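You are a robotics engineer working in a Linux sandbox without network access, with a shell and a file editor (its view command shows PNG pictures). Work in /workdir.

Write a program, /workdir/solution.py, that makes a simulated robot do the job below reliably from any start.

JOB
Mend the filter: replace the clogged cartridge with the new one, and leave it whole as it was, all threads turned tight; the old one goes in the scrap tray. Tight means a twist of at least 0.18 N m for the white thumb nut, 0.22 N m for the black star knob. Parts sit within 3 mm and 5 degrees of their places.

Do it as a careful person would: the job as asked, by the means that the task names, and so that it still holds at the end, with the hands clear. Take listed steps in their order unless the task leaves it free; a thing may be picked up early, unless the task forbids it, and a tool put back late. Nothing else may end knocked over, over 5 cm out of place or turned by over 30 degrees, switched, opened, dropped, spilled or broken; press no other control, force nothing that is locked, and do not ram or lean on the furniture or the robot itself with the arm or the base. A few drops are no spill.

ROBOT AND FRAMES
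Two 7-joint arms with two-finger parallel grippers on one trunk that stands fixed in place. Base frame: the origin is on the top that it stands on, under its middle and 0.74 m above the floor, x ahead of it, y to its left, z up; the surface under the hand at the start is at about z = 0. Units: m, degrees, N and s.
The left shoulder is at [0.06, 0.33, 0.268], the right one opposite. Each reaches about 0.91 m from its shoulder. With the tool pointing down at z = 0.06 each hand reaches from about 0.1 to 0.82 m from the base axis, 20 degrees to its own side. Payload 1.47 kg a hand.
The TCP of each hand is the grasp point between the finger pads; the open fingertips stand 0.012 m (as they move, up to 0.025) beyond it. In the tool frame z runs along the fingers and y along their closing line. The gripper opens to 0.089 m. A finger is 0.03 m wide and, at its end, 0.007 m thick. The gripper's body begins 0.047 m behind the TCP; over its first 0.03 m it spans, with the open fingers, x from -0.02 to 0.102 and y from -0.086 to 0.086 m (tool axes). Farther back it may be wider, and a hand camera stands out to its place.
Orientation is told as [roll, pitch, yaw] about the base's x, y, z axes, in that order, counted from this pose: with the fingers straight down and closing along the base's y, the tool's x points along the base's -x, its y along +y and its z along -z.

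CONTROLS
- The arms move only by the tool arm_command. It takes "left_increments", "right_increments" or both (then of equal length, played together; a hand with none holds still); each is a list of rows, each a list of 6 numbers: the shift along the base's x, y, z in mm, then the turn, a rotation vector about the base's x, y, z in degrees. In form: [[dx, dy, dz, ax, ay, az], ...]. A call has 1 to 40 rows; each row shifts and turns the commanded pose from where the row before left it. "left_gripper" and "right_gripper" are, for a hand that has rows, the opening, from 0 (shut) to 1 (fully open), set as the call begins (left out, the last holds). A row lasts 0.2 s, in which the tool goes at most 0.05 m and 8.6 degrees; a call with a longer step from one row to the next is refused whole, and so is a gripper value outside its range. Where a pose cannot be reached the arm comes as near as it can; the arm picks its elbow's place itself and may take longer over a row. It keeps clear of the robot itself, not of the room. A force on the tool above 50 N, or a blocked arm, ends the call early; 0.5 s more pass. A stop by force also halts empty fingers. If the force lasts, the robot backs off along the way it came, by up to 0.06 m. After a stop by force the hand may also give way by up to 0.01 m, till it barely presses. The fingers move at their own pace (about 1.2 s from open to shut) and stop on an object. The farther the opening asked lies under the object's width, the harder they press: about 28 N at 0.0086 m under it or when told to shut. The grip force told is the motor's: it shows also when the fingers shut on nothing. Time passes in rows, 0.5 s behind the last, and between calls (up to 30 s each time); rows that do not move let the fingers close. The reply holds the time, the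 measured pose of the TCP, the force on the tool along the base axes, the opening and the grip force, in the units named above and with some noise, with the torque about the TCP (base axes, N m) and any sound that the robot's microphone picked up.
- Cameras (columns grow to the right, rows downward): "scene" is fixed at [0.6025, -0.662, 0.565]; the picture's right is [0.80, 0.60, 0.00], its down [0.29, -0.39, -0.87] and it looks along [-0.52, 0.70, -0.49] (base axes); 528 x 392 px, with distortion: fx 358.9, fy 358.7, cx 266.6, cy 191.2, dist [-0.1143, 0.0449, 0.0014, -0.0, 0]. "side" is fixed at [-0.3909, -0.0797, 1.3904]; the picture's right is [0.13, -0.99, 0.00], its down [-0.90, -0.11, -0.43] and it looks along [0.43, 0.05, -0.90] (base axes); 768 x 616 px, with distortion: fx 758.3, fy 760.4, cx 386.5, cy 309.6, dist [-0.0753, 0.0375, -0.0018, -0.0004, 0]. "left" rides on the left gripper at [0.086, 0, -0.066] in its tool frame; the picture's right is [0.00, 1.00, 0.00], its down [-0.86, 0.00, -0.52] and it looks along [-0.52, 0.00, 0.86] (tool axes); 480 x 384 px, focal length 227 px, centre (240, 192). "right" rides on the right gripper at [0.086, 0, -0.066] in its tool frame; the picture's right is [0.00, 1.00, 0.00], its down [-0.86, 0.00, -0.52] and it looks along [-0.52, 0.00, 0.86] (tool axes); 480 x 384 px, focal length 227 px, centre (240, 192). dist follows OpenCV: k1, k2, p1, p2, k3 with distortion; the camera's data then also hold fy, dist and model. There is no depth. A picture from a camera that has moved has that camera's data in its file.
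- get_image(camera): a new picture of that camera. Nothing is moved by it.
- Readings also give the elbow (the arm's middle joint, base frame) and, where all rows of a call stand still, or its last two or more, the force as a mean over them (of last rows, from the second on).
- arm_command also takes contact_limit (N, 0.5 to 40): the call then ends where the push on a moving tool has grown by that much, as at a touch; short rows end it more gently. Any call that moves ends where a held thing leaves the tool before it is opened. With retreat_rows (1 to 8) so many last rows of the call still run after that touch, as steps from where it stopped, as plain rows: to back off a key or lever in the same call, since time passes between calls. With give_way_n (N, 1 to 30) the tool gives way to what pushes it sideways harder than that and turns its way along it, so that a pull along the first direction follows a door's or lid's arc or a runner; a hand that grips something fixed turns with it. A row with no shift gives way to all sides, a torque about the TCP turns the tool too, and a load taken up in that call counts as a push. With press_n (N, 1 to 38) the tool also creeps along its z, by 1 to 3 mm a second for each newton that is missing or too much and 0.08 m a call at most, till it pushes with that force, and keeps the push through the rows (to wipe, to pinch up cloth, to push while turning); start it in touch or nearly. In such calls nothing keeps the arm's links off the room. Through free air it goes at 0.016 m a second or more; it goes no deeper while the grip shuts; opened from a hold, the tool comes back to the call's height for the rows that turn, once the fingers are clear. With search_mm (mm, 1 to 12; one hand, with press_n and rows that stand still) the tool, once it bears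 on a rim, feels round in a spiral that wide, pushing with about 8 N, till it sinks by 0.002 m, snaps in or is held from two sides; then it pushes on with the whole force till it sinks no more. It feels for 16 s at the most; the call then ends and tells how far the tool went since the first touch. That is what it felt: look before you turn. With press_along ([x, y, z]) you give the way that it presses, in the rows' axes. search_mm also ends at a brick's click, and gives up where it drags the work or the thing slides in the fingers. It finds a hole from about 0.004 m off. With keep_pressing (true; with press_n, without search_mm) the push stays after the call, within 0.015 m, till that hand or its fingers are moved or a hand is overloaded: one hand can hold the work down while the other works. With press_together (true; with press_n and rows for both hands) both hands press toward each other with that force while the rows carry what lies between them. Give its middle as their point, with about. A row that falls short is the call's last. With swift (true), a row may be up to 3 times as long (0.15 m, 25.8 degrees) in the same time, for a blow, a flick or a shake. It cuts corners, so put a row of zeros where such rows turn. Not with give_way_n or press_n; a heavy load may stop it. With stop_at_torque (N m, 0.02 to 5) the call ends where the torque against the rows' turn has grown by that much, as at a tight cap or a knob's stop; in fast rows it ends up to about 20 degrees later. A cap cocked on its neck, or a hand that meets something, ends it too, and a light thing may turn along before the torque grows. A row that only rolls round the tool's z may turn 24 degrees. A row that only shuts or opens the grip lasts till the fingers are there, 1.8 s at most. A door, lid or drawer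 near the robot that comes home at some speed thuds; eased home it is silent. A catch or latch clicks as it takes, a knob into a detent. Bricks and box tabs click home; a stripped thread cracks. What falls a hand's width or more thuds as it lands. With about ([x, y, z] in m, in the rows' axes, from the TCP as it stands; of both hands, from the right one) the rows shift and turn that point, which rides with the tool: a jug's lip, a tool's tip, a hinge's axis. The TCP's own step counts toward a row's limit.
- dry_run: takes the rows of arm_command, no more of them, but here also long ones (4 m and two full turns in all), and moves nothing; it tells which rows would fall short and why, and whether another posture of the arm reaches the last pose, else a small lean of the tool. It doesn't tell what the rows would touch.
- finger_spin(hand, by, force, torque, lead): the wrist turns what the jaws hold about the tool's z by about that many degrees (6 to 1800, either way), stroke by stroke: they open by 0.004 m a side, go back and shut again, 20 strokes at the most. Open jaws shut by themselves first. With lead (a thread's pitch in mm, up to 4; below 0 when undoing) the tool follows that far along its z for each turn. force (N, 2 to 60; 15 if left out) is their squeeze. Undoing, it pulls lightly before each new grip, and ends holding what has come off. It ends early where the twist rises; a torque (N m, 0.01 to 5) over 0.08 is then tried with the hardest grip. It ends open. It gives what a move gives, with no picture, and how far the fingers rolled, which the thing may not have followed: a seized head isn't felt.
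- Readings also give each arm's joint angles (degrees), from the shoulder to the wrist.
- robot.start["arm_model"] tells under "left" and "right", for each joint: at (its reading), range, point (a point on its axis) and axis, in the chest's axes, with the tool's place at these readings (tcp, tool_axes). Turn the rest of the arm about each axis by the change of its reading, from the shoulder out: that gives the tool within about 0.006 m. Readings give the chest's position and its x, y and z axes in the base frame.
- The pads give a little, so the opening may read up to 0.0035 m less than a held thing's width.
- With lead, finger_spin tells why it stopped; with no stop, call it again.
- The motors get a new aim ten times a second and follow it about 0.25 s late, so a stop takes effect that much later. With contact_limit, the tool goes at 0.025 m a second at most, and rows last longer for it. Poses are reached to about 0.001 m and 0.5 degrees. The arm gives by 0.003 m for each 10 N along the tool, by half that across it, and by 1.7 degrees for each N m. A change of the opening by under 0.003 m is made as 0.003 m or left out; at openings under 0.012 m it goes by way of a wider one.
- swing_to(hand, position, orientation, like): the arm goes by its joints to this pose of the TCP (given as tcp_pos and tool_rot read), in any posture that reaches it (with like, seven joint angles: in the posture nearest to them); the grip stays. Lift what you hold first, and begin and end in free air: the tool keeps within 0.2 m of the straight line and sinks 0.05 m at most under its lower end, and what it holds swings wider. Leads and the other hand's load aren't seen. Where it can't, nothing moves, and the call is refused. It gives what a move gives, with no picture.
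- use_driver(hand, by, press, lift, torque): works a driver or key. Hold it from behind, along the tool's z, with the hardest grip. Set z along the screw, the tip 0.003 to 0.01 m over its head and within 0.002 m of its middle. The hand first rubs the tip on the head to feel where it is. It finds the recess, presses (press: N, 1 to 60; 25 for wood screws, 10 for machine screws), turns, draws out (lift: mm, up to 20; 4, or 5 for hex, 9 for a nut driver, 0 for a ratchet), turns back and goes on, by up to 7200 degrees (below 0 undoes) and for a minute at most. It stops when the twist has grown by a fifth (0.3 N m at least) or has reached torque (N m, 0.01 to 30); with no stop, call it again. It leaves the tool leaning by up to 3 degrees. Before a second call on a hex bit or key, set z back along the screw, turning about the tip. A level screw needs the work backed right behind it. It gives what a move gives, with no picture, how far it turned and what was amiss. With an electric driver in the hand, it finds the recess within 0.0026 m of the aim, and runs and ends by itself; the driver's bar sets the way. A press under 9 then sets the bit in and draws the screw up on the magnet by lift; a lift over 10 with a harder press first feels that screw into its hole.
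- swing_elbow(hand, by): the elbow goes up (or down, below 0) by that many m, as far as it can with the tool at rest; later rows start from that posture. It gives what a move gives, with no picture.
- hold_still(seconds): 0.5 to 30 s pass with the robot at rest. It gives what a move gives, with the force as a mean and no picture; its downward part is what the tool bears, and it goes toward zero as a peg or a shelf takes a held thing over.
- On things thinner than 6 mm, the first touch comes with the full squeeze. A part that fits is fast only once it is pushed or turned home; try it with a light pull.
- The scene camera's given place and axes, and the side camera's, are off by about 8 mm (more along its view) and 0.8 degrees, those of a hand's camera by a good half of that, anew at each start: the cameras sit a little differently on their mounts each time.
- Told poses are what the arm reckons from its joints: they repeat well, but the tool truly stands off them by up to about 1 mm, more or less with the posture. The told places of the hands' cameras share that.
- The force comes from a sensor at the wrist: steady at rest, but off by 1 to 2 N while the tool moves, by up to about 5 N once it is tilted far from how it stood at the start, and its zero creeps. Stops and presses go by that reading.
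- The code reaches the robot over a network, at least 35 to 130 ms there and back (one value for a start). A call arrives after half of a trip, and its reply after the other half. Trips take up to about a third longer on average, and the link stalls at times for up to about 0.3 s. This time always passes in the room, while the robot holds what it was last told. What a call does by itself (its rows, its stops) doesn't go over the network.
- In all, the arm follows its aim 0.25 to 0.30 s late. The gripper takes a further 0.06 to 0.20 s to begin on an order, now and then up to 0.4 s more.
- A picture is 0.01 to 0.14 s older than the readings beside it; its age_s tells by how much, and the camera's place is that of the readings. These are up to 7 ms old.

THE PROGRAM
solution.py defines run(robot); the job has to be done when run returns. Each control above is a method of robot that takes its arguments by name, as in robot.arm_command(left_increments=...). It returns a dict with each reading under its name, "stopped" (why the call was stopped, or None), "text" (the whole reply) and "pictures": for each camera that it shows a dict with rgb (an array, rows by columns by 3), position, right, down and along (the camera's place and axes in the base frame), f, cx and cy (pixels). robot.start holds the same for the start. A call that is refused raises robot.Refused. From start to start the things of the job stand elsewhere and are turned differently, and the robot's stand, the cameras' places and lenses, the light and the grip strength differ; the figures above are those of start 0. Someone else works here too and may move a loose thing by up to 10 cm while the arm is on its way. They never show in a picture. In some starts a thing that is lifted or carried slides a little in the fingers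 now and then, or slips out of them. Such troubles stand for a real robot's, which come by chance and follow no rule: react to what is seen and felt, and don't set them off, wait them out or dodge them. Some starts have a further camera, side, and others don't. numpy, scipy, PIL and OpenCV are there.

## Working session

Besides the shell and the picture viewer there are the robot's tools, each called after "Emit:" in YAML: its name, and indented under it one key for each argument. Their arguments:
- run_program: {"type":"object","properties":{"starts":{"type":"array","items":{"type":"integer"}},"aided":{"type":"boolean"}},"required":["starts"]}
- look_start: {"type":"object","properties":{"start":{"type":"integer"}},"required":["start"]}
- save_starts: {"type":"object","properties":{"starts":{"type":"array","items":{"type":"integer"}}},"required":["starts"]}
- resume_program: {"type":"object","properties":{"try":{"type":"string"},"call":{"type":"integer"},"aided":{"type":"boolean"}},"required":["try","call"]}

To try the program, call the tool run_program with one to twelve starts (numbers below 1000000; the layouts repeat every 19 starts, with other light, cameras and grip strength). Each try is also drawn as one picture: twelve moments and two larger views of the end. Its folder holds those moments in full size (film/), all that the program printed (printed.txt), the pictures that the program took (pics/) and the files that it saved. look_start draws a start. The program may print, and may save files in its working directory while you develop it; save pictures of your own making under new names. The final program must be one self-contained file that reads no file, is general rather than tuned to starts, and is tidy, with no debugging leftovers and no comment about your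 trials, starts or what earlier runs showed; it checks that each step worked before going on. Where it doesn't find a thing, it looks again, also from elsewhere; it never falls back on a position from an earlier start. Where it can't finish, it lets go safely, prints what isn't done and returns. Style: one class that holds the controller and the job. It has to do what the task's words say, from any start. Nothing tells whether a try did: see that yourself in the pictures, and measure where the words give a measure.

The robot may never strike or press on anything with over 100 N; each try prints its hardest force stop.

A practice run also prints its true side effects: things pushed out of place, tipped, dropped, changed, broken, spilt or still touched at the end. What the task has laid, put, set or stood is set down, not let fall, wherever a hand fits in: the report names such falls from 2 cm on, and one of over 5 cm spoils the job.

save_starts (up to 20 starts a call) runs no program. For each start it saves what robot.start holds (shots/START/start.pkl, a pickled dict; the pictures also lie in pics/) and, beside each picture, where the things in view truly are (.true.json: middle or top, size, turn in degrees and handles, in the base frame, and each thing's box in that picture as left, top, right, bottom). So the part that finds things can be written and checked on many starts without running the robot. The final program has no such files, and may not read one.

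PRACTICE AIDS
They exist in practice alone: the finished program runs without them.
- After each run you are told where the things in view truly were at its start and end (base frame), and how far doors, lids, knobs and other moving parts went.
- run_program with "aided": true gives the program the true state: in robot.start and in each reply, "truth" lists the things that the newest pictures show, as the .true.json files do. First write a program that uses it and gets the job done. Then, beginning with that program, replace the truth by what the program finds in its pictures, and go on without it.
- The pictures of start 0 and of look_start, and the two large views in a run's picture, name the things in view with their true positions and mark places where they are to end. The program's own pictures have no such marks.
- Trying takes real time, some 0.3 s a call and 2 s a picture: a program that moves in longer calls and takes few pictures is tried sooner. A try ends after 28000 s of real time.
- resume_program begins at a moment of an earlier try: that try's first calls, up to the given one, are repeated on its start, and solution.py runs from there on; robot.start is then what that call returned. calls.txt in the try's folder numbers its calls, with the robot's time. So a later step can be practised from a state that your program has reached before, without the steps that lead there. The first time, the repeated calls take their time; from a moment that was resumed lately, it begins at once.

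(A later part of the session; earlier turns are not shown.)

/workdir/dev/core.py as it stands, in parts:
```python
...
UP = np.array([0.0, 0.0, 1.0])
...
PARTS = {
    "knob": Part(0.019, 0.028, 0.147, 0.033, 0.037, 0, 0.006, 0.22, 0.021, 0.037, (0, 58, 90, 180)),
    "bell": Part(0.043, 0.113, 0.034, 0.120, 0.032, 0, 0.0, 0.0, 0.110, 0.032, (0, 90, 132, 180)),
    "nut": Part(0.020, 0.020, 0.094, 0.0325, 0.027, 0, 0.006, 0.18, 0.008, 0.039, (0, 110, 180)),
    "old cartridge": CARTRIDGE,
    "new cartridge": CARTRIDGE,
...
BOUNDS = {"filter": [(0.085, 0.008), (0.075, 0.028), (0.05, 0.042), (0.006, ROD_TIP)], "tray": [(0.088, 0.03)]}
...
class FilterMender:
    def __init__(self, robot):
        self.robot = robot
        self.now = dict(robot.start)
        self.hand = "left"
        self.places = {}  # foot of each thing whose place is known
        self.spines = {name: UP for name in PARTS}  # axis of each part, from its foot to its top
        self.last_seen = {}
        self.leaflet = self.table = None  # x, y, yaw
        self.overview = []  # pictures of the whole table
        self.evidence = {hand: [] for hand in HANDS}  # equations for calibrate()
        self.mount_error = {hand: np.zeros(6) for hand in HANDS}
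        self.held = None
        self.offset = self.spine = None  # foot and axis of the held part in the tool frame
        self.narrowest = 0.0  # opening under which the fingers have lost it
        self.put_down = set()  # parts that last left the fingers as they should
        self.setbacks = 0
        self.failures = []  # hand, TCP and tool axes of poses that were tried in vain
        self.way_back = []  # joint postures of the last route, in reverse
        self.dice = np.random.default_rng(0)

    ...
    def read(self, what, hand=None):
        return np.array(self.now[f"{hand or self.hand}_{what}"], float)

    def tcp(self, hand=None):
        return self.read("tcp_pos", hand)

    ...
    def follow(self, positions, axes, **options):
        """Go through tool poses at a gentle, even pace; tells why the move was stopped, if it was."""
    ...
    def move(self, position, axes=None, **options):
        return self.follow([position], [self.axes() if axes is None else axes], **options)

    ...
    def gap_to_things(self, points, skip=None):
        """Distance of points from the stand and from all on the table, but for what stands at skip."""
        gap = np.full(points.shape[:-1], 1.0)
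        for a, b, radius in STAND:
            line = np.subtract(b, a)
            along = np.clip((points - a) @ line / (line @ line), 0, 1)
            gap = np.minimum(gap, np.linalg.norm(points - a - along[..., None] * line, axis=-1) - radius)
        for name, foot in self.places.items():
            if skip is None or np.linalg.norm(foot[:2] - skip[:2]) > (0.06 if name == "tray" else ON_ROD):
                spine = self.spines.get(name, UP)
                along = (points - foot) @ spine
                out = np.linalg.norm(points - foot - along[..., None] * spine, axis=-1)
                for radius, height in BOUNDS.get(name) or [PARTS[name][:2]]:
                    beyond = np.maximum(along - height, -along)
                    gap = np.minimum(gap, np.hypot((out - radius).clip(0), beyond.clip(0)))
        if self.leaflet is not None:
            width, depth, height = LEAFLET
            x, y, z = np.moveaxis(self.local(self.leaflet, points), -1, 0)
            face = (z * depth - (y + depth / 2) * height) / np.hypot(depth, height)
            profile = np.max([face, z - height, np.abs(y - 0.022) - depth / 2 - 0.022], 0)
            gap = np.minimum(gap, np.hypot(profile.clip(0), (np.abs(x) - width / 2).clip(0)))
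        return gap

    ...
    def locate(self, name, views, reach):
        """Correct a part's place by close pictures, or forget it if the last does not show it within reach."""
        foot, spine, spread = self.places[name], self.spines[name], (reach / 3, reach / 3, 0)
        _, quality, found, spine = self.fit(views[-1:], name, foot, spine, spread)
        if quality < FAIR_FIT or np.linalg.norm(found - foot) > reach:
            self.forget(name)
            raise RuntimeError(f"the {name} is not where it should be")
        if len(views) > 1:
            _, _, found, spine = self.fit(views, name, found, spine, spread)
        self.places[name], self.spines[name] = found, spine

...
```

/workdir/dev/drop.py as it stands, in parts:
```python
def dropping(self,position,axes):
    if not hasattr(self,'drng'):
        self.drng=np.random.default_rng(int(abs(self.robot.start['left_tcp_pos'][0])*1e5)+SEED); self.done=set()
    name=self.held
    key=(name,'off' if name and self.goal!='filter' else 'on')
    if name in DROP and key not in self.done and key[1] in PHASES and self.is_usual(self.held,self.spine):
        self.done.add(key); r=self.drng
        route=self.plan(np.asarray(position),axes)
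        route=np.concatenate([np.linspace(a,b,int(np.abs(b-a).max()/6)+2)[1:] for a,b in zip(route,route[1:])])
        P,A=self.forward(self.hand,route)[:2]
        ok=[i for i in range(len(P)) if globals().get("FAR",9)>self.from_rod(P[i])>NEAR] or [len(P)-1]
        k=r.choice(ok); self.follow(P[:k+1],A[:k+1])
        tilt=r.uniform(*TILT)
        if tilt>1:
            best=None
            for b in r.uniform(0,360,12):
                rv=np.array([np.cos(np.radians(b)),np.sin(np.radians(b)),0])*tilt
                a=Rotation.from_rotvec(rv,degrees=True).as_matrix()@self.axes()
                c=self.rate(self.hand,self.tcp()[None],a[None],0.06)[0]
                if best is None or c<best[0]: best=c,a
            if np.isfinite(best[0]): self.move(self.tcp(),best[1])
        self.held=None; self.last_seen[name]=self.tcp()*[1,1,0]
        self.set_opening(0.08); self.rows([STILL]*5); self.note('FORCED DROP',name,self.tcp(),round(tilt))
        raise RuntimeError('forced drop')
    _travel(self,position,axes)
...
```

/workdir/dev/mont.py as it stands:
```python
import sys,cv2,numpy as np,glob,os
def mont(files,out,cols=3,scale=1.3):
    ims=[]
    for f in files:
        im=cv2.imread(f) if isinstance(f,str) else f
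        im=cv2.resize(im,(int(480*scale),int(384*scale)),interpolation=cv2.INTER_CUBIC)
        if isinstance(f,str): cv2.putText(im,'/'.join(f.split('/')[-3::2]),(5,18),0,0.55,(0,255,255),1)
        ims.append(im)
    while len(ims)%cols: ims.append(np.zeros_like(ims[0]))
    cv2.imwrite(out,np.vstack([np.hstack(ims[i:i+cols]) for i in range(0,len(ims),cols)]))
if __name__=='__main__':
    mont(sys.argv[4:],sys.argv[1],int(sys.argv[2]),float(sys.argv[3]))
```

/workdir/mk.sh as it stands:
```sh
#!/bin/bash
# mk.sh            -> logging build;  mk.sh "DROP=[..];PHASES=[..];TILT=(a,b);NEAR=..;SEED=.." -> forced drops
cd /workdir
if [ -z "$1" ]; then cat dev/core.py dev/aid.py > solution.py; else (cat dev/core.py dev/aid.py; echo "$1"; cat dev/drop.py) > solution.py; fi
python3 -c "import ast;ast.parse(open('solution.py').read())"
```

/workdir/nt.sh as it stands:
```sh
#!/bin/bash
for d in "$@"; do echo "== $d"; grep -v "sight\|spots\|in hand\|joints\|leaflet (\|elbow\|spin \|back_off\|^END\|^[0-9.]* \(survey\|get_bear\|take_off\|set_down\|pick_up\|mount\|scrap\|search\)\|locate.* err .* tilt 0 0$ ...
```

Emit:
run_program:
  starts: [0,1,2,4,8,9,10,12,13,15]
  aided: true

```text
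start 0: the program ran to its end; ended at 72 s after 32 calls; force stops 0; side effects: none; picture: runs/056_start0/film.png
truly, at the start (base frame, m): cartridge middle [0.094, -0.097, 0.03], turned -177.0 degrees; clear filter bell middle [0.22, -0.03, 0.091], turned -90.0 degrees; white thumb nut middle [0.22, -0.03, 0.104], turned -90.0 degrees; black star knob middle [0.22, -0.03, 0.161], turned -90.0 degrees; clogged cartridge middle [0.22, -0.03, 0.064], turned -90.0 degrees; filter scrap top [0.24, 0.305, 0.004], turned -90.0 degrees; leaflet middle [0.468, -0.165, 0.133], turned -90.0 degrees
truly, at the end (base frame, m): cartridge middle [0.094, -0.097, 0.03], turned -177.0 degrees; clear filter bell middle [0.22, -0.03, 0.091], turned -90.0 degrees; white thumb nut middle [0.22, -0.03, 0.104], turned -90.0 degrees; black star knob middle [0.22, -0.03, 0.161], turned -90.0 degrees; clogged cartridge middle [0.22, -0.03, 0.064], turned -90.0 degrees; filter scrap top [0.24, 0.305, 0.004], turned -90.0 degrees
Stopped: 'filter'. Not done: knob to the table, bell to the table, nut to the table, old cartridge to the tray, new cartridge to the filter, nut to the filter, bell to the filter, knob to the filter

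start 1: the program ran to its end; ended at 72 s after 32 calls; force stops 0; side effects: none; picture: runs/056_start1/film.png
truly, at the start (base frame, m): cartridge middle [0.256, -0.177, 0.03], turned 70.0 degrees; clear filter bell middle [0.22, -0.03, 0.091], turned -90.0 degrees; white thumb nut middle [0.22, -0.03, 0.104], turned -90.0 degrees; black star knob middle [0.22, -0.03, 0.161], turned -90.0 degrees; clogged cartridge middle [0.22, -0.03, 0.064], turned -90.0 degrees; filter scrap top [0.24, 0.305, 0.004], turned -90.0 degrees; leaflet middle [0.481, -0.262, 0.133], turned -86.0 degrees; scrap tray middle [0.24, 0.305, 0.015], turned -90.0 degrees
truly, at the end (base frame, m): cartridge middle [0.256, -0.177, 0.03], turned 70.0 degrees; clear filter bell middle [0.22, -0.03, 0.091], turned -90.0 degrees; white thumb nut middle [0.22, -0.03, 0.104], turned -90.0 degrees; black star knob middle [0.22, -0.03, 0.161], turned -90.0 degrees; clogged cartridge middle [0.22, -0.03, 0.064], turned -90.0 degrees; filter scrap top [0.24, 0.305, 0.004], turned -90.0 degrees
Stopped: 'filter'. Not done: knob to the table, bell to the table, nut to the table, old cartridge to the tray, new cartridge to the filter, nut to the filter, bell to the filter, knob to the filter

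start 2: the program ran to its end; ended at 74 s after 32 calls; force stops 0; side effects: none; picture: runs/056_start2/film.png
truly, at the start (base frame, m): cartridge middle [0.238, -0.319, 0.03], turned 156.0 degrees; clear filter bell middle [0.22, -0.03, 0.091], turned -90.0 degrees; white thumb nut middle [0.22, -0.03, 0.104], turned -90.0 degrees; black star knob middle [0.22, -0.03, 0.161], turned -90.0 degrees; clogged cartridge middle [0.22, -0.03, 0.064], turned -90.0 degrees; filter scrap top [0.24, 0.305, 0.004], turned -90.0 degrees; leaflet middle [0.47, -0.115, 0.133], turned -94.0 degrees; scrap tray middle [0.24, 0.305, 0.015], turned -90.0 degrees
truly, at the end (base frame, m): cartridge middle [0.238, -0.319, 0.03], turned 156.0 degrees; clear filter bell middle [0.22, -0.03, 0.091], turned -90.0 degrees; white thumb nut middle [0.22, -0.03, 0.104], turned -90.0 degrees; black star knob middle [0.22, -0.03, 0.161], turned -90.0 degrees; clogged cartridge middle [0.22, -0.03, 0.064], turned -90.0 degrees; filter scrap top [0.24, 0.305, 0.004], turned -90.0 degrees
Stopped: 'filter'. Not done: knob to the table, bell to the table, nut to the table, old cartridge to the tray, new cartridge to the filter, nut to the filter, bell to the filter, knob to the filter

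start 4: the program ran to its end; ended at 70 s after 31 calls; force stops 0; side effects: none; picture: runs/056_start4/film.png
truly, at the start (base frame, m): cartridge middle [0.248, 0.069, 0.03], turned 3.0 degrees; clear filter bell middle [0.177, -0.064, 0.091], turned 135.0 degrees; white thumb nut middle [0.177, -0.064, 0.104], turned 135.0 degrees; black star knob middle [0.177, -0.064, 0.161], turned 135.0 degrees; clogged cartridge middle [0.177, -0.064, 0.064], turned 135.0 degrees; filter scrap top [0.4, -0.315, 0.004], turned 135.0 degrees; scrap tray middle [0.4, -0.315, 0.015], turned 135.0 degrees
truly, at the end (base frame, m): cartridge middle [0.248, 0.069, 0.03], turned 3.0 degrees; clear filter bell middle [0.177, -0.064, 0.091], turned 135.0 degrees; white thumb nut middle [0.177, -0.064, 0.104], turned 135.0 degrees; black star knob middle [0.177, -0.064, 0.161], turned 135.0 degrees; clogged cartridge middle [0.177, -0.064, 0.064], turned 135.0 degrees; filter scrap top [0.4, -0.315, 0.004], turned 135.0 degrees
Stopped: 'filter'. Not done: knob to the table, bell to the table, nut to the table, old cartridge to the tray, new cartridge to the filter, nut to the filter, bell to the filter, knob to the filter

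start 8: the program ran to its end; ended at 69 s after 31 calls; force stops 0; side effects: none; picture: runs/056_start8/film.png
truly, at the start (base frame, m): cartridge middle [0.265, -0.12, 0.03], turned -121.0 degrees; clear filter bell middle [0.22, 0.02, 0.091], turned -90.0 degrees; white thumb nut middle [0.22, 0.02, 0.104], turned -90.0 degrees; black star knob middle [0.22, 0.02, 0.161], turned -90.0 degrees; clogged cartridge middle [0.22, 0.02, 0.064], turned -90.0 degrees; filter scrap top [0.24, 0.355, 0.004], turned -90.0 degrees; leaflet middle [0.493, -0.199, 0.133], turned -104.0 degrees; scrap tray middle [0.24, 0.355, 0.015], turned -90.0 degrees
truly, at the end (base frame, m): cartridge middle [0.265, -0.12, 0.03], turned -121.0 degrees; clear filter bell middle [0.22, 0.02, 0.091], turned -90.0 degrees; white thumb nut middle [0.22, 0.02, 0.104], turned -90.0 degrees; black star knob middle [0.22, 0.02, 0.161], turned -90.0 degrees; clogged cartridge middle [0.22, 0.02, 0.064], turned -90.0 degrees; filter scrap top [0.24, 0.355, 0.004], turned -90.0 degrees
Stopped: 'filter'. Not done: knob to the table, bell to the table, nut to the table, old cartridge to the tray, new cartridge to the filter, nut to the filter, bell to the filter, knob to the filter

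start 9: the program ran to its end; ended at 73 s after 32 calls; force stops 0; side effects: none; picture: runs/056_start9/film.png
truly, at the start (base frame, m): cartridge middle [0.336, -0.159, 0.03], turned 90.0 degrees; clear filter bell middle [0.247, -0.078, 0.091], turned -45.0 degrees; white thumb nut middle [0.247, -0.078, 0.104], turned -45.0 degrees; black star knob middle [0.247, -0.078, 0.161], turned -45.0 degrees; clogged cartridge middle [0.247, -0.078, 0.064], turned -45.0 degrees; filter scrap top [0.025, 0.173, 0.004], turned -45.0 degrees; leaflet middle [0.489, 0.025, 0.133], turned -37.0 degrees
truly, at the end (base frame, m): cartridge middle [0.336, -0.159, 0.03], turned 90.0 degrees; clear filter bell middle [0.247, -0.078, 0.091], turned -45.0 degrees; white thumb nut middle [0.247, -0.078, 0.104], turned -45.0 degrees; black star knob middle [0.247, -0.078, 0.161], turned -45.0 degrees; clogged cartridge middle [0.247, -0.078, 0.064], turned -45.0 degrees; filter scrap top [0.025, 0.173, 0.004], turned -45.0 degrees
Stopped: 'filter'. Not done: knob to the table, bell to the table, nut to the table, old cartridge to the tray, new cartridge to the filter, nut to the filter, bell to the filter, knob to the filter

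start 10: the program ran to its end; ended at 73 s after 32 calls; force stops 0; side effects: none; picture: runs/056_start10/film.png
truly, at the start (base frame, m): cartridge middle [0.328, -0.203, 0.03], turned 8.0 degrees; clear filter bell middle [0.247, -0.078, 0.091], turned -45.0 degrees; white thumb nut middle [0.247, -0.078, 0.104], turned -45.0 degrees; black star knob middle [0.247, -0.078, 0.161], turned -45.0 degrees; clogged cartridge middle [0.247, -0.078, 0.064], turned -45.0 degrees; filter scrap top [0.025, 0.173, 0.004], turned -45.0 degrees; leaflet middle [0.481, -0.04, 0.133], turned -54.0 degrees
truly, at the end (base frame, m): cartridge middle [0.328, -0.203, 0.03], turned 8.0 degrees; clear filter bell middle [0.247, -0.078, 0.091], turned -45.0 degrees; white thumb nut middle [0.247, -0.078, 0.104], turned -45.0 degrees; black star knob middle [0.247, -0.078, 0.161], turned -45.0 degrees; clogged cartridge middle [0.247, -0.078, 0.064], turned -45.0 degrees; filter scrap top [0.025, 0.173, 0.004], turned -45.0 degrees
Stopped: 'filter'. Not done: knob to the table, bell to the table, nut to the table, old cartridge to the tray, new cartridge to the filter, nut to the filter, bell to the filter, knob to the filter

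start 12: the program ran to its end; ended at 72 s after 32 calls; force stops 0; side effects: none; picture: runs/056_start12/film.png
truly, at the start (base frame, m): cartridge middle [0.282, -0.193, 0.03], turned -70.0 degrees; clear filter bell middle [0.22, -0.03, 0.091], turned -90.0 degrees; white thumb nut middle [0.22, -0.03, 0.104], turned -90.0 degrees; black star knob middle [0.22, -0.03, 0.161], turned -90.0 degrees; clogged cartridge middle [0.22, -0.03, 0.064], turned -90.0 degrees; filter scrap top [0.24, 0.305, 0.004], turned -90.0 degrees; leaflet middle [0.459, -0.321, 0.133], turned -97.0 degrees
truly, at the end (base frame, m): cartridge middle [0.282, -0.193, 0.03], turned -70.0 degrees; clear filter bell middle [0.22, -0.03, 0.091], turned -90.0 degrees; white thumb nut middle [0.22, -0.03, 0.104], turned -90.0 degrees; black star knob middle [0.22, -0.03, 0.161], turned -90.0 degrees; clogged cartridge middle [0.22, -0.03, 0.064], turned -90.0 degrees; filter scrap top [0.24, 0.305, 0.004], turned -90.0 degrees
Stopped: 'filter'. Not done: knob to the table, bell to the table, nut to the table, old cartridge to the tray, new cartridge to the filter, nut to the filter, bell to the filter, knob to the filter

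start 13: the program ran to its end; ended at 73 s after 32 calls; force stops 0; side effects: none; picture: runs/056_start13/film.png
truly, at the start (base frame, m): cartridge middle [0.358, -0.32, 0.03], turned -16.0 degrees; clear filter bell middle [0.247, -0.078, 0.091], turned -45.0 degrees; white thumb nut middle [0.247, -0.078, 0.104], turned -45.0 degrees; black star knob middle [0.247, -0.078, 0.161], turned -45.0 degrees; clogged cartridge middle [0.247, -0.078, 0.064], turned -45.0 degrees; filter scrap top [0.025, 0.173, 0.004], turned -45.0 degrees; leaflet middle [0.565, -0.059, 0.133], turned -61.0 degrees
truly, at the end (base frame, m): cartridge middle [0.358, -0.32, 0.03], turned -16.0 degrees; clear filter bell middle [0.247, -0.078, 0.091], turned -45.0 degrees; white thumb nut middle [0.247, -0.078, 0.104], turned -45.0 degrees; black star knob middle [0.247, -0.078, 0.161], turned -45.0 degrees; clogged cartridge middle [0.247, -0.078, 0.064], turned -45.0 degrees; filter scrap top [0.025, 0.173, 0.004], turned -45.0 degrees
Stopped: 'filter'. Not done: knob to the table, bell to the table, nut to the table, old cartridge to the tray, new cartridge to the filter, nut to the filter, bell to the filter, knob to the filter

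start 15: the program ran to its end; ended at 72 s after 32 calls; force stops 0; side effects: none; picture: runs/056_start15/film.png
truly, at the start (base frame, m): cartridge middle [0.285, -0.182, 0.03], turned -16.0 degrees; clear filter bell middle [0.22, -0.03, 0.091], turned -90.0 degrees; white thumb nut middle [0.22, -0.03, 0.104], turned -90.0 degrees; black star knob middle [0.22, -0.03, 0.161], turned -90.0 degrees; clogged cartridge middle [0.22, -0.03, 0.064], turned -90.0 degrees; filter scrap top [0.24, 0.305, 0.004], turned -90.0 degrees; leaflet middle [0.445, -0.264, 0.133], turned -94.0 degrees; scrap tray middle [0.24, 0.305, 0.015], turned -90.0 degrees
truly, at the end (base frame, m): cartridge middle [0.285, -0.182, 0.03], turned -16.0 degrees; clear filter bell middle [0.22, -0.03, 0.091], turned -90.0 degrees; white thumb nut middle [0.22, -0.03, 0.104], turned -90.0 degrees; black star knob middle [0.22, -0.03, 0.161], turned -90.0 degrees; clogged cartridge middle [0.22, -0.03, 0.064], turned -90.0 degrees; filter scrap top [0.24, 0.305, 0.004], turned -90.0 degrees
Stopped: 'filter'. Not done: knob to the table, bell to the table, nut to the table, old cartridge to the tray, new cartridge to the filter, nut to the filter, bell to the filter, knob to the filter
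```

```bash
cd /workdir && python3 - <<'EOF'
s=open('dev/core.py').read()
def rep(a,b,n=1):
    global s
    assert s.count(a)==n,(s.count(a),a)
    s=s.replace(a,b)
rep('''        self.spines = {name: UP for name in PARTS}  # axis of each part, from its foot to its top''','''        self.spines = {name: UP for name in [*PARTS, *BOUNDS]}  # axis of each thing, from its foot to its top''')
rep('''self.spines.get(name, UP)''','''self.spines[name]''')
open('dev/core.py','w').write(s)
EOF
./mk.sh "DROP=['bell'];PHASES=['off'];TILT=(2,8);NEAR=-1;FAR=0.022;SEED=7;STOP=('bell','table')"
```

```text
(no output)
```

Emit:
run_program:
  starts: [0,9,12]
  aided: true

```text
start 0: the program ran to its end; ended at 494 s after 155 calls; force stops 0; side effects: none; picture: runs/057_start0/film.png
truly, at the start (base frame, m): cartridge middle [0.094, -0.097, 0.03], turned -177.0 degrees; clear filter bell middle [0.22, -0.03, 0.091], turned -90.0 degrees; white thumb nut middle [0.22, -0.03, 0.104], turned -90.0 degrees; black star knob middle [0.22, -0.03, 0.161], turned -90.0 degrees; clogged cartridge middle [0.22, -0.03, 0.064], turned -90.0 degrees; filter scrap top [0.24, 0.305, 0.004], turned -90.0 degrees; leaflet middle [0.468, -0.165, 0.133], turned -90.0 degrees
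truly, at the end (base frame, m): cartridge middle [0.094, -0.097, 0.03], turned -177.0 degrees; clear filter bell middle [-0.085, 0.174, 0.043], turned 169.0 degrees; white thumb nut middle [0.22, -0.03, 0.104], turned -90.0 degrees; black star knob middle [0.269, -0.23, 0.014], turned 63.0 degrees; clogged cartridge middle [0.22, -0.03, 0.064], turned -90.0 degrees; filter scrap top [0.233, 0.322, 0.004], turned -83.0 degrees
Stopped: the bell could not be brought to the table: the bell cannot be reached. Not done: bell to the table, nut to the table, old cartridge to the tray, new cartridge to the filter, nut to the filter, bell to the filter, knob to the filter

start 9: the program ran to its end; ended at 490 s after 145 calls; force stops 0; side effects: none; picture: runs/057_start9/film.png
truly, at the start (base frame, m): cartridge middle [0.336, -0.159, 0.03], turned 90.0 degrees; clear filter bell middle [0.247, -0.078, 0.091], turned -45.0 degrees; white thumb nut middle [0.247, -0.078, 0.104], turned -45.0 degrees; black star knob middle [0.247, -0.078, 0.161], turned -45.0 degrees; clogged cartridge middle [0.247, -0.078, 0.064], turned -45.0 degrees; filter scrap top [0.025, 0.173, 0.004], turned -45.0 degrees; leaflet middle [0.489, 0.025, 0.133], turned -37.0 degrees
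truly, at the end (base frame, m): cartridge middle [0.336, -0.159, 0.03], turned 90.0 degrees; clear filter bell middle [0.463, -0.247, 0.057], turned -95.0 degrees; white thumb nut middle [0.247, -0.078, 0.104], turned -45.0 degrees; black star knob middle [0.322, -0.303, 0.014], turned -47.0 degrees; clogged cartridge middle [0.247, -0.078, 0.064], turned -45.0 degrees; filter scrap top [0.025, 0.173, 0.004], turned -45.0 degrees
Stopped: TEST OVER. Not done: bell to the table, nut to the table, old cartridge to the tray, new cartridge to the filter, nut to the filter, bell to the filter, knob to the filter

start 12: the program ran to its end; ended at 844 s after 317 calls; force stops 0; side effects: none; picture: runs/057_start12/film.png
truly, at the start (base frame, m): cartridge middle [0.282, -0.193, 0.03], turned -70.0 degrees; clear filter bell middle [0.22, -0.03, 0.091], turned -90.0 degrees; white thumb nut middle [0.22, -0.03, 0.104], turned -90.0 degrees; black star knob middle [0.22, -0.03, 0.161], turned -90.0 degrees; clogged cartridge middle [0.22, -0.03, 0.064], turned -90.0 degrees; filter scrap top [0.24, 0.305, 0.004], turned -90.0 degrees; leaflet middle [0.459, -0.321, 0.133], turned -97.0 degrees
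truly, at the end (base frame, m): cartridge middle [0.282, -0.193, 0.03], turned -70.0 degrees; clear filter bell middle [0.6, -0.204, 0.049], turned -137.0 degrees; white thumb nut middle [0.22, -0.03, 0.104], turned -90.0 degrees; black star knob middle [0.37, 0.096, 0.014], turned 123.0 degrees; clogged cartridge middle [0.22, -0.03, 0.064], turned -90.0 degrees; filter scrap top [0.24, 0.305, 0.004], turned -90.0 degrees
Stopped: the bell could not be brought to the table: the bell cannot be reached. Not done: bell to the table, nut to the table, old cartridge to the tray, new cartridge to the filter, nut to the filter, bell to the filter, knob to the filter
```

```bash
cd /workdir && W=175 ./nt.sh runs/057_* | grep -v "STOPPED stopped in row 3\|PROOF\|LONG PLAN\|BRING\|SEARCHED" | sed 's/ \+/ /g' | cut -c1-150 | uniq | head -80; python3 dev/mont.py v/m.png 2 1 $(ls runs/057_start0/film/* | tail -2) $(ls runs/057_start12/film/* | tail -2)
```

```text
== runs/057_start0
 313.1 FORCED DROP bell [0.3947 0.1692 0.1649] 5
TROUBLE set_down forced drop
 316.8 MOVED scrap tray [0.24, 0.305, 0.015] [0.233, 0.322, 0.015] 0 tcp [0.4414 0.1426 0.2464]
 334.7 FELT bell False [-5.4 -5.3] left
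 363.4 examine bell [-0.0774 0.2195 0.043 ] 0.37 [-0.093 0.1194 0.0415] [0.2 0.98 0. ] tilt 90 [[-0.085, 0.174, 0.043], 90]
 363.4 FOUND bell [-0.093 0.1194 0.0415] [0.1961 0.9806 0. ] err [ 3.1 0.8 -1.5] tilt 90 90
TROUBLE pick_up the bell cannot be reached
 411.9 examine bell [-0.0759 0.2162 0.043 ] 0.37 [-0.0923 0.1198 0.0413] [0.19 0.98 0. ] tilt 90 [[-0.085, 0.174, 0.043], 90]
 411.9 FOUND bell [-0.0923 0.1198 0.0413] [0.1947 0.9809 0. ] err [ 3.7 1.2 -1.7] tilt 90 90
TROUBLE pick_up the bell cannot be reached
 444.4 examine bell [-0.0732 0.2163 0.0324] 0.38 [-0.0928 0.1198 0.0422] [0.19 0.98 0. ] tilt 90 [[-0.085, 0.174, 0.043], 90]
 444.4 FOUND bell [-0.0928 0.1198 0.0422] [0.1946 0.9809 0. ] err [ 3.2 1.3 -0.8] tilt 90 90
TROUBLE pick_up the bell cannot be reached
 473.1 examine bell [-0.0736 0.2164 0.0338] 0.37 [-0.0929 0.1194 0.0422] [0.2 0.98 0. ] tilt 90 [[-0.085, 0.174, 0.043], 90]
 473.1 FOUND bell [-0.0929 0.1194 0.0422] [0.1994 0.9799 0. ] err [ 3.4 0.8 -0.8] tilt 90 90
TROUBLE pick_up the bell cannot be reached
Stopped: the bell could not be brought to the table: the bell cannot be reached. Not done: bell to the table, nut to the table, old cartridge to the t
== runs/057_start12
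 313.5 FORCED DROP bell [ 0.4458 -0.0048 0.165 ] 6
TROUBLE set_down forced drop
 334.8 FELT bell False [-4.5 -5.5] left
 348.4 examine bell [ 0.6138 -0.2105 0.103 ] 0.41 [ 0.6176 -0.2408 0.0861] [-0.33 0.66 -0.67] tilt 132 [[0.6, -0.204, 0.049], 132]
 348.4 FOUND bell [ 0.6176 -0.2408 0.0861] [-0.3341 0.6638 -0.6691] err [-1.3 0.7 -0.7] tilt 132 132
TROUBLE pick_up the bell cannot be reached
 383.3 FELT bell False [-4.5 -4.4] left
 444.9 examine bell [-0.075 0.0195 0.0171] 0.13 [-0.0531 0.0728 0.1478] [-0.16 -0.94 -0.3 ] tilt 108 [[0.6, -0.204, 0.049], 132]
TROUBLE search there is no free way for the arm
 528.2 examine bell [ 0.5926 -0.1708 0.015 ] 0.33 [ 0.6201 -0.2443 0.0846] [-0.37 0.64 -0.67] tilt 132 [[0.6, -0.204, 0.049], 132]
 553.2 FELT bell False [-5.4 -5.1] left
 561.7 MOVED leaflet [0.459, -0.321, 0.133] [0.456, -0.347, 0.133] 0 tcp [ 0.5895 -0.346 0.3859]
TROUBLE search there is no free way for the arm
 622.0 examine bell [ 0.5935 -0.1757 0.0204] 0.34 [ 0.6185 -0.2415 0.0914] [-0.36 0.65 -0.67] tilt 132 [[0.6, -0.204, 0.049], 132]
 648.3 FELT bell False [-4.9 -4.6] right
 654.3 MOVED leaflet [0.456, -0.347, 0.133] [0.455, -0.351, 0.133] 0 tcp [ 0.5895 -0.3465 0.3862]
 695.0 examine bell [-0.0771 -0.0042 0.0152] 0.15 [ 0.0192 -0.0363 0.1309] [-0.25 0.43 -0.87] tilt 150 [[0.6, -0.204, 0.049], 132]
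 695.0 FOUND bell [ 0.6185 -0.2415 0.0914] [-0.3551 0.6528 -0.6691] err [-1.6 -0.6 4.6] tilt 132 132
TROUBLE pick_up the bell cannot be reached
 737.5 examine bell [ 0.5949 -0.1789 0.024 ] 0.35 [ 0.6173 -0.2413 0.0927] [-0.34 0.66 -0.67] tilt 132 [[0.6, -0.204, 0.049], 132]
 763.2 FELT bell False [-4.5 -5.2] right
 808.6 examine bell [-0.0771 -0.0092 0.0151] 0.16 [ 0.0263 -0.0314 0.1326] [-0.39 0.29 -0.87] tilt 151 [[0.6, -0.204, 0.049], 132]
 834.6 FOUND bell [ 0.6173 -0.2413 0.0927] [-0.3411 0.6602 -0.6691] err [-2. 0. 5.9] tilt 132 132
TROUBLE pick_up the bell cannot be reached
Stopped: the bell could not be brought to the table: the bell cannot be reached. Not done: bell to the table, nut to the table, old cartridge to the t
== runs/057_start9
 368.0 FORCED DROP bell [ 0.4717 -0.2517 0.1644] 5
TROUBLE set_down forced drop
 394.7 examine bell [ 0.7176 -0.2389 0.028 ] 0.4 [ 0.8044 -0.2633 0.0437] [-0.99 0.16 0. ] tilt 90 [[0.749, -0.255, 0.043], 90]
 394.7 FOUND bell [ 0.8044 -0.2633 0.0437] [-0.9878 0.156 0. ] err [-0.4 0.5 0.7] tilt 90 90
 419.7 locate bell [0.45] err [-1.1 -0. 0.7] tilt 90 90
 424.7 locate bell [0.48, 0.48] err [-1.1 0.1 0.7] tilt 90 90
 477.6 examine bell [ 0.461 -0.246 0.103] 0.45 [ 0.4624 -0.2466 -0.0002] [0. 0. 1.] tilt 0 [[0.463, -0.247, 0.057], 0]
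 477.6 FOUND bell [ 0.4624 -0.2466 -0.0002] [0. 0. 1.] err [-0.6 0.4 -0.7] tilt 0 0
Stopped: TEST OVER. Not done: bell to the table, nut to the table, old cartridge to the tray, new cartridge to the filter, nut to the filter, bell to 
```

View /workdir/v/m.png

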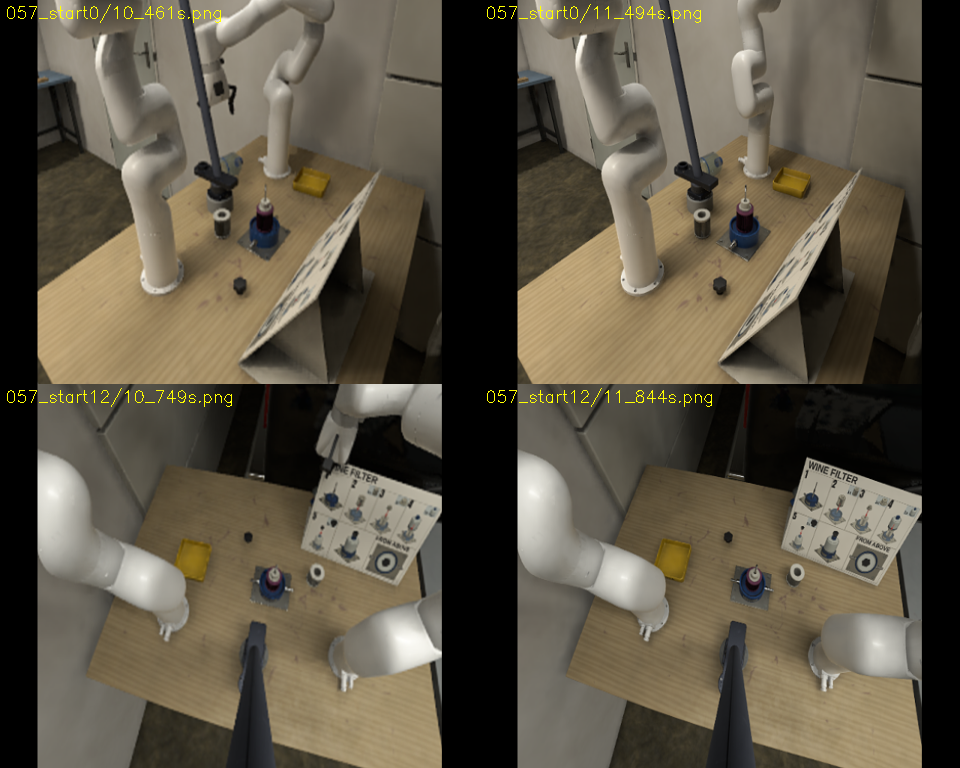

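```bash
cd /workdir && python3 - <<'EOF'
s=open('dev/drop.py').read()
s=s.replace("        k=r.choice(ok); self.follow(P[:k+1],A[:k+1])\n","""        k=r.choice(ok)
        if globals().get('HERE'):
            b=r.uniform(0,6.3); self.move(self.tcp()+r.uniform(*HERE)*np.array([np.cos(b),np.sin(b),0])-r.uniform(.02,.06)*UP)
        else: self.follow(P[:k+1],A[:k+1])
""")
s=s.replace("        tilt=r.uniform(*TILT)\n","        tilt=r.uniform(*TILT)\n",1)
s=s.replace("                if best is None or c<best[0]: best=c,a\n","                if globals().get('HERE'): c=0\n                if best is None or c<best[0]: best=c,a\n")
open('dev/drop.py','w').write(s)
EOF
./mk.sh "DROP=['bell'];PHASES=['off'];TILT=(1,5);NEAR=-1;HERE=(.004,.011);SEED=7;STOP=('bell','table')"
```

```text
(no output)
```

Emit:
run_program:
  starts: [0,9,12,4,8,15]
  aided: true

```text
start 0: the program ran to its end; ended at 407 s after 128 calls; force stops 0; side effects: none; picture: runs/058_start0/film.png
truly, at the start (base frame, m): cartridge middle [0.094, -0.097, 0.03], turned -177.0 degrees; clear filter bell middle [0.22, -0.03, 0.091], turned -90.0 degrees; white thumb nut middle [0.22, -0.03, 0.104], turned -90.0 degrees; black star knob middle [0.22, -0.03, 0.161], turned -90.0 degrees; clogged cartridge middle [0.22, -0.03, 0.064], turned -90.0 degrees; filter scrap top [0.24, 0.305, 0.004], turned -90.0 degrees; leaflet middle [0.468, -0.165, 0.133], turned -90.0 degrees
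truly, at the end (base frame, m): cartridge middle [0.094, -0.097, 0.03], turned -177.0 degrees; clear filter bell middle [0.423, 0.169, 0.057], turned -48.0 degrees; white thumb nut middle [0.22, -0.03, 0.104], turned -90.0 degrees; black star knob middle [0.27, -0.23, 0.014], turned 64.0 degrees; clogged cartridge middle [0.22, -0.03, 0.064], turned -90.0 degrees; filter scrap top [0.24, 0.305, 0.004], turned -90.0 degrees
Stopped: TEST OVER. Not done: bell to the table, nut to the table, old cartridge to the tray, new cartridge to the filter, nut to the filter, bell to the filter, knob to the filter

start 9: the program ran to its end; ended at 473 s after 140 calls; force stops 0; side effects: none; picture: runs/058_start9/film.png
truly, at the start (base frame, m): cartridge middle [0.336, -0.159, 0.03], turned 90.0 degrees; clear filter bell middle [0.247, -0.078, 0.091], turned -45.0 degrees; white thumb nut middle [0.247, -0.078, 0.104], turned -45.0 degrees; black star knob middle [0.247, -0.078, 0.161], turned -45.0 degrees; clogged cartridge middle [0.247, -0.078, 0.064], turned -45.0 degrees; filter scrap top [0.025, 0.173, 0.004], turned -45.0 degrees; leaflet middle [0.489, 0.025, 0.133], turned -37.0 degrees
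truly, at the end (base frame, m): cartridge middle [0.336, -0.159, 0.03], turned 90.0 degrees; clear filter bell middle [0.224, 0.169, 0.057], turned -121.0 degrees; white thumb nut middle [0.247, -0.078, 0.104], turned -45.0 degrees; black star knob middle [0.322, -0.303, 0.014], turned -47.0 degrees; clogged cartridge middle [0.247, -0.078, 0.064], turned -45.0 degrees; filter scrap top [0.025, 0.173, 0.004], turned -45.0 degrees
Stopped: TEST OVER. Not done: bell to the table, nut to the table, old cartridge to the tray, new cartridge to the filter, nut to the filter, bell to the filter, knob to the filter

start 12: the program ran to its end; ended at 403 s after 120 calls; force stops 0; side effects: none; picture: runs/058_start12/film.png
truly, at the start (base frame, m): cartridge middle [0.282, -0.193, 0.03], turned -70.0 degrees; clear filter bell middle [0.22, -0.03, 0.091], turned -90.0 degrees; white thumb nut middle [0.22, -0.03, 0.104], turned -90.0 degrees; black star knob middle [0.22, -0.03, 0.161], turned -90.0 degrees; clogged cartridge middle [0.22, -0.03, 0.064], turned -90.0 degrees; filter scrap top [0.24, 0.305, 0.004], turned -90.0 degrees; leaflet middle [0.459, -0.321, 0.133], turned -97.0 degrees
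truly, at the end (base frame, m): cartridge middle [0.282, -0.193, 0.03], turned -70.0 degrees; clear filter bell middle [0.445, -0.004, 0.057], turned -80.0 degrees; white thumb nut middle [0.22, -0.03, 0.104], turned -90.0 degrees; black star knob middle [0.37, 0.095, 0.014], turned 124.0 degrees; clogged cartridge middle [0.22, -0.03, 0.064], turned -90.0 degrees; filter scrap top [0.24, 0.305, 0.004], turned -90.0 degrees
Stopped: TEST OVER. Not done: bell to the table, nut to the table, old cartridge to the tray, new cartridge to the filter, nut to the filter, bell to the filter, knob to the filter

start 4: the program ran to its end; ended at 442 s after 139 calls; force stops 0; side effects: none; picture: runs/058_start4/film.png
truly, at the start (base frame, m): cartridge middle [0.248, 0.069, 0.03], turned 3.0 degrees; clear filter bell middle [0.177, -0.064, 0.091], turned 135.0 degrees; white thumb nut middle [0.177, -0.064, 0.104], turned 135.0 degrees; black star knob middle [0.177, -0.064, 0.161], turned 135.0 degrees; clogged cartridge middle [0.177, -0.064, 0.064], turned 135.0 degrees; filter scrap top [0.4, -0.315, 0.004], turned 135.0 degrees; scrap tray middle [0.4, -0.315, 0.015], turned 135.0 degrees
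truly, at the end (base frame, m): cartridge middle [0.248, 0.069, 0.03], turned 3.0 degrees; clear filter bell middle [0.427, 0.033, 0.057], turned -44.0 degrees; white thumb nut middle [0.177, -0.064, 0.104], turned 135.0 degrees; black star knob middle [0.377, -0.089, 0.014], turned -26.0 degrees; clogged cartridge middle [0.177, -0.064, 0.064], turned 135.0 degrees; filter scrap top [0.4, -0.315, 0.004], turned 135.0 degrees
Stopped: TEST OVER. Not done: bell to the table, nut to the table, old cartridge to the tray, new cartridge to the filter, nut to the filter, bell to the filter, knob to the filter

start 8: the program ran to its end; ended at 409 s after 120 calls; force stops 0; side effects: none; picture: runs/058_start8/film.png
truly, at the start (base frame, m): cartridge middle [0.265, -0.12, 0.03], turned -121.0 degrees; clear filter bell middle [0.22, 0.02, 0.091], turned -90.0 degrees; white thumb nut middle [0.22, 0.02, 0.104], turned -90.0 degrees; black star knob middle [0.22, 0.02, 0.161], turned -90.0 degrees; clogged cartridge middle [0.22, 0.02, 0.064], turned -90.0 degrees; filter scrap top [0.24, 0.355, 0.004], turned -90.0 degrees; leaflet middle [0.493, -0.199, 0.133], turned -104.0 degrees; scrap tray middle [0.24, 0.355, 0.015], turned -90.0 degrees
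truly, at the end (base frame, m): cartridge middle [0.265, -0.12, 0.03], turned -121.0 degrees; clear filter bell middle [0.497, 0.119, 0.057], turned -83.0 degrees; white thumb nut middle [0.22, 0.02, 0.104], turned -90.0 degrees; black star knob middle [0.345, 0.17, 0.014], turned 126.0 degrees; clogged cartridge middle [0.22, 0.02, 0.064], turned -90.0 degrees; filter scrap top [0.24, 0.355, 0.004], turned -90.0 degrees
Stopped: TEST OVER. Not done: bell to the table, nut to the table, old cartridge to the tray, new cartridge to the filter, nut to the filter, bell to the filter, knob to the filter

start 15: the program ran to its end; ended at 408 s after 119 calls; force stops 0; side effects: none; picture: runs/058_start15/film.png
truly, at the start (base frame, m): cartridge middle [0.285, -0.182, 0.03], turned -16.0 degrees; clear filter bell middle [0.22, -0.03, 0.091], turned -90.0 degrees; white thumb nut middle [0.22, -0.03, 0.104], turned -90.0 degrees; black star knob middle [0.22, -0.03, 0.161], turned -90.0 degrees; clogged cartridge middle [0.22, -0.03, 0.064], turned -90.0 degrees; filter scrap top [0.24, 0.305, 0.004], turned -90.0 degrees; leaflet middle [0.445, -0.264, 0.133], turned -94.0 degrees; scrap tray middle [0.24, 0.305, 0.015], turned -90.0 degrees
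truly, at the end (base frame, m): cartridge middle [0.285, -0.182, 0.03], turned -16.0 degrees; clear filter bell middle [0.473, 0.07, 0.057], turned 36.0 degrees; white thumb nut middle [0.22, -0.03, 0.104], turned -90.0 degrees; black star knob middle [0.345, 0.12, 0.014], turned 123.0 degrees; clogged cartridge middle [0.22, -0.03, 0.064], turned -90.0 degrees; filter scrap top [0.24, 0.305, 0.004], turned -90.0 degrees
Stopped: TEST OVER. Not done: bell to the table, nut to the table, old cartridge to the tray, new cartridge to the filter, nut to the filter, bell to the filter, knob to the filter
```

```bash
cd /workdir && W=175 ./nt.sh runs/058_* | grep -v "STOPPED stopped in row 3\|PROOF\|LONG PLAN\|BRING\|SEARCHED\|FOUND\|TEST OVER\|forced drop\|HEARD" | sed 's/ \+/ /g' | cut -c1-150 | uniq | head -80
```

```text
== runs/058_start0
 295.5 FORCED DROP bell [ 0.2156 -0.0306 0.2638] 5
 307.5 FELT bell True [16.9 17. ] left
 318.2 examine perch [0.51, 0.51, 0.51, 0.51] [ 0.2272 -0.0303 0.0705] err [-0.1 0.1 -0.2] tilt 29 30
 335.5 locate bell [0.48] err [-0.4 0.5 -0.2] tilt 29 30
 340.3 locate bell [0.46, 0.48] err [-0.5 0.4 -0.2] tilt 29 30
 392.7 examine bell [0.4219 0.1689 0.103 ] 0.46 [0.4239 0.1692 0.0005] [0. 0. 1.] tilt 0 [[0.423, 0.169, 0.057], 0]
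== runs/058_start12
 297.3 FORCED DROP bell [ 0.2208 -0.0334 0.2713] 3
 308.7 FELT bell True [34. 33.6] left
 316.5 examine perch [0.48, 0.48, 0.48, 0.48] [ 0.2234 -0.0211 0.0706] err [ 0.2 -0.2 0.3] tilt 21 22
 331.7 locate bell [0.5] err [ 0.4 -0.2 0.3] tilt 21 22
 336.7 locate bell [0.52, 0.53] err [ 0.6 -0.2 0.3] tilt 21 22
 386.6 examine bell [ 0.4432 -0.0024 0.103 ] 0.44 [ 0.4442 -0.0038 0.0007] [0. 0. 1.] tilt 0 [[0.445, -0.004, 0.057], 0]
== runs/058_start15
 302.0 FORCED DROP bell [ 0.2242 -0.0251 0.2602] 1
 313.3 FELT bell True [34.8 34.8] left
 321.1 examine perch [0.47, 0.47, 0.47, 0.47] [ 0.2123 -0.0363 0.0695] err [-1. 0.8 -0. ] tilt 19 19
 337.1 locate bell [0.47] err [-0.3 0.6 -0. ] tilt 19 19
 339.6 locate bell [0.45, 0.47] err [-0.3 0.7 -0. ] tilt 19 19
 394.1 examine bell [0.4705 0.0703 0.103 ] 0.45 [0.4728 0.0694 0.0013] [-0. 0. 1.] tilt 0 [[0.473, 0.07, 0.057], 0]
== runs/058_start4
 327.1 FORCED DROP bell [ 0.1789 -0.0711 0.2544] 3
 338.6 FELT bell True [34.1 34. ] left
 350.2 examine perch [0.53, 0.53, 0.53, 0.53] [ 0.1773 -0.055 0.0696] err [ 0.5 -0.3 -0. ] tilt 19 20
 365.1 locate bell [0.54] err [ 0.6 -0.2 -0. ] tilt 19 20
 367.6 locate bell [0.57, 0.58] err [ 0.3 -0.2 -0. ] tilt 19 20
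 428.4 examine bell [0.4268 0.0328 0.103 ] 0.48 [0.4273 0.0329 0.0002] [-0. 0. 1.] tilt 0 [[0.427, 0.033, 0.057], 0]
== runs/058_start8
 256.2 SLID before knob [-0.3 -0.8 3.5] 1
 301.0 FORCED DROP bell [0.2227 0.0149 0.2634] 4
 312.0 FELT bell True [37.1 37.1] left
 320.4 examine perch [0.49, 0.49, 0.49, 0.49] [0.2112 0.025 0.0706] err [ 0.2 -1.8 -0.1] tilt 12 12
 332.8 locate bell [0.52] err [-0.1 -1.4 -0.1] tilt 12 12
 337.8 locate bell [0.48, 0.51] err [-0.4 -1.7 -0.1] tilt 12 12
 395.3 examine bell [0.4958 0.1173 0.103 ] 0.45 [0.4979 0.1181 0.0004] [0. 0. 1.] tilt 0 [[0.497, 0.119, 0.057], 0]
== runs/058_start9
 346.5 FORCED DROP bell [ 0.2385 -0.0827 0.2868] 2
 357.6 FELT bell True [34.6 34.5] right
 367.5 examine perch [0.49, 0.49, 0.49, 0.49] [ 0.2553 -0.0757 0.0696] err [-1.9 0.8 0.6] tilt 17 18
 382.2 locate bell [0.46] err [-1.2 1.4 0.6] tilt 17 18
 387.1 locate bell [0.43, 0.45] err [-1.8 0.4 0.6] tilt 17 18
 456.3 examine bell [0.2211 0.1692 0.103 ] 0.47 [ 0.2228 0.17 -0.0002] [ 0. -0. 1.] tilt 0 [[0.224, 0.169, 0.057], 0]
```

```bash
cd /workdir && cp dev/core.py dev/core_j.py && ./mk.sh && awk 'length>120' dev/core.py | wc -l; python3 -m pyflakes dev/core.py 2>&1 | head
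```

```text
0
python3.13: No module named pyflakes
```

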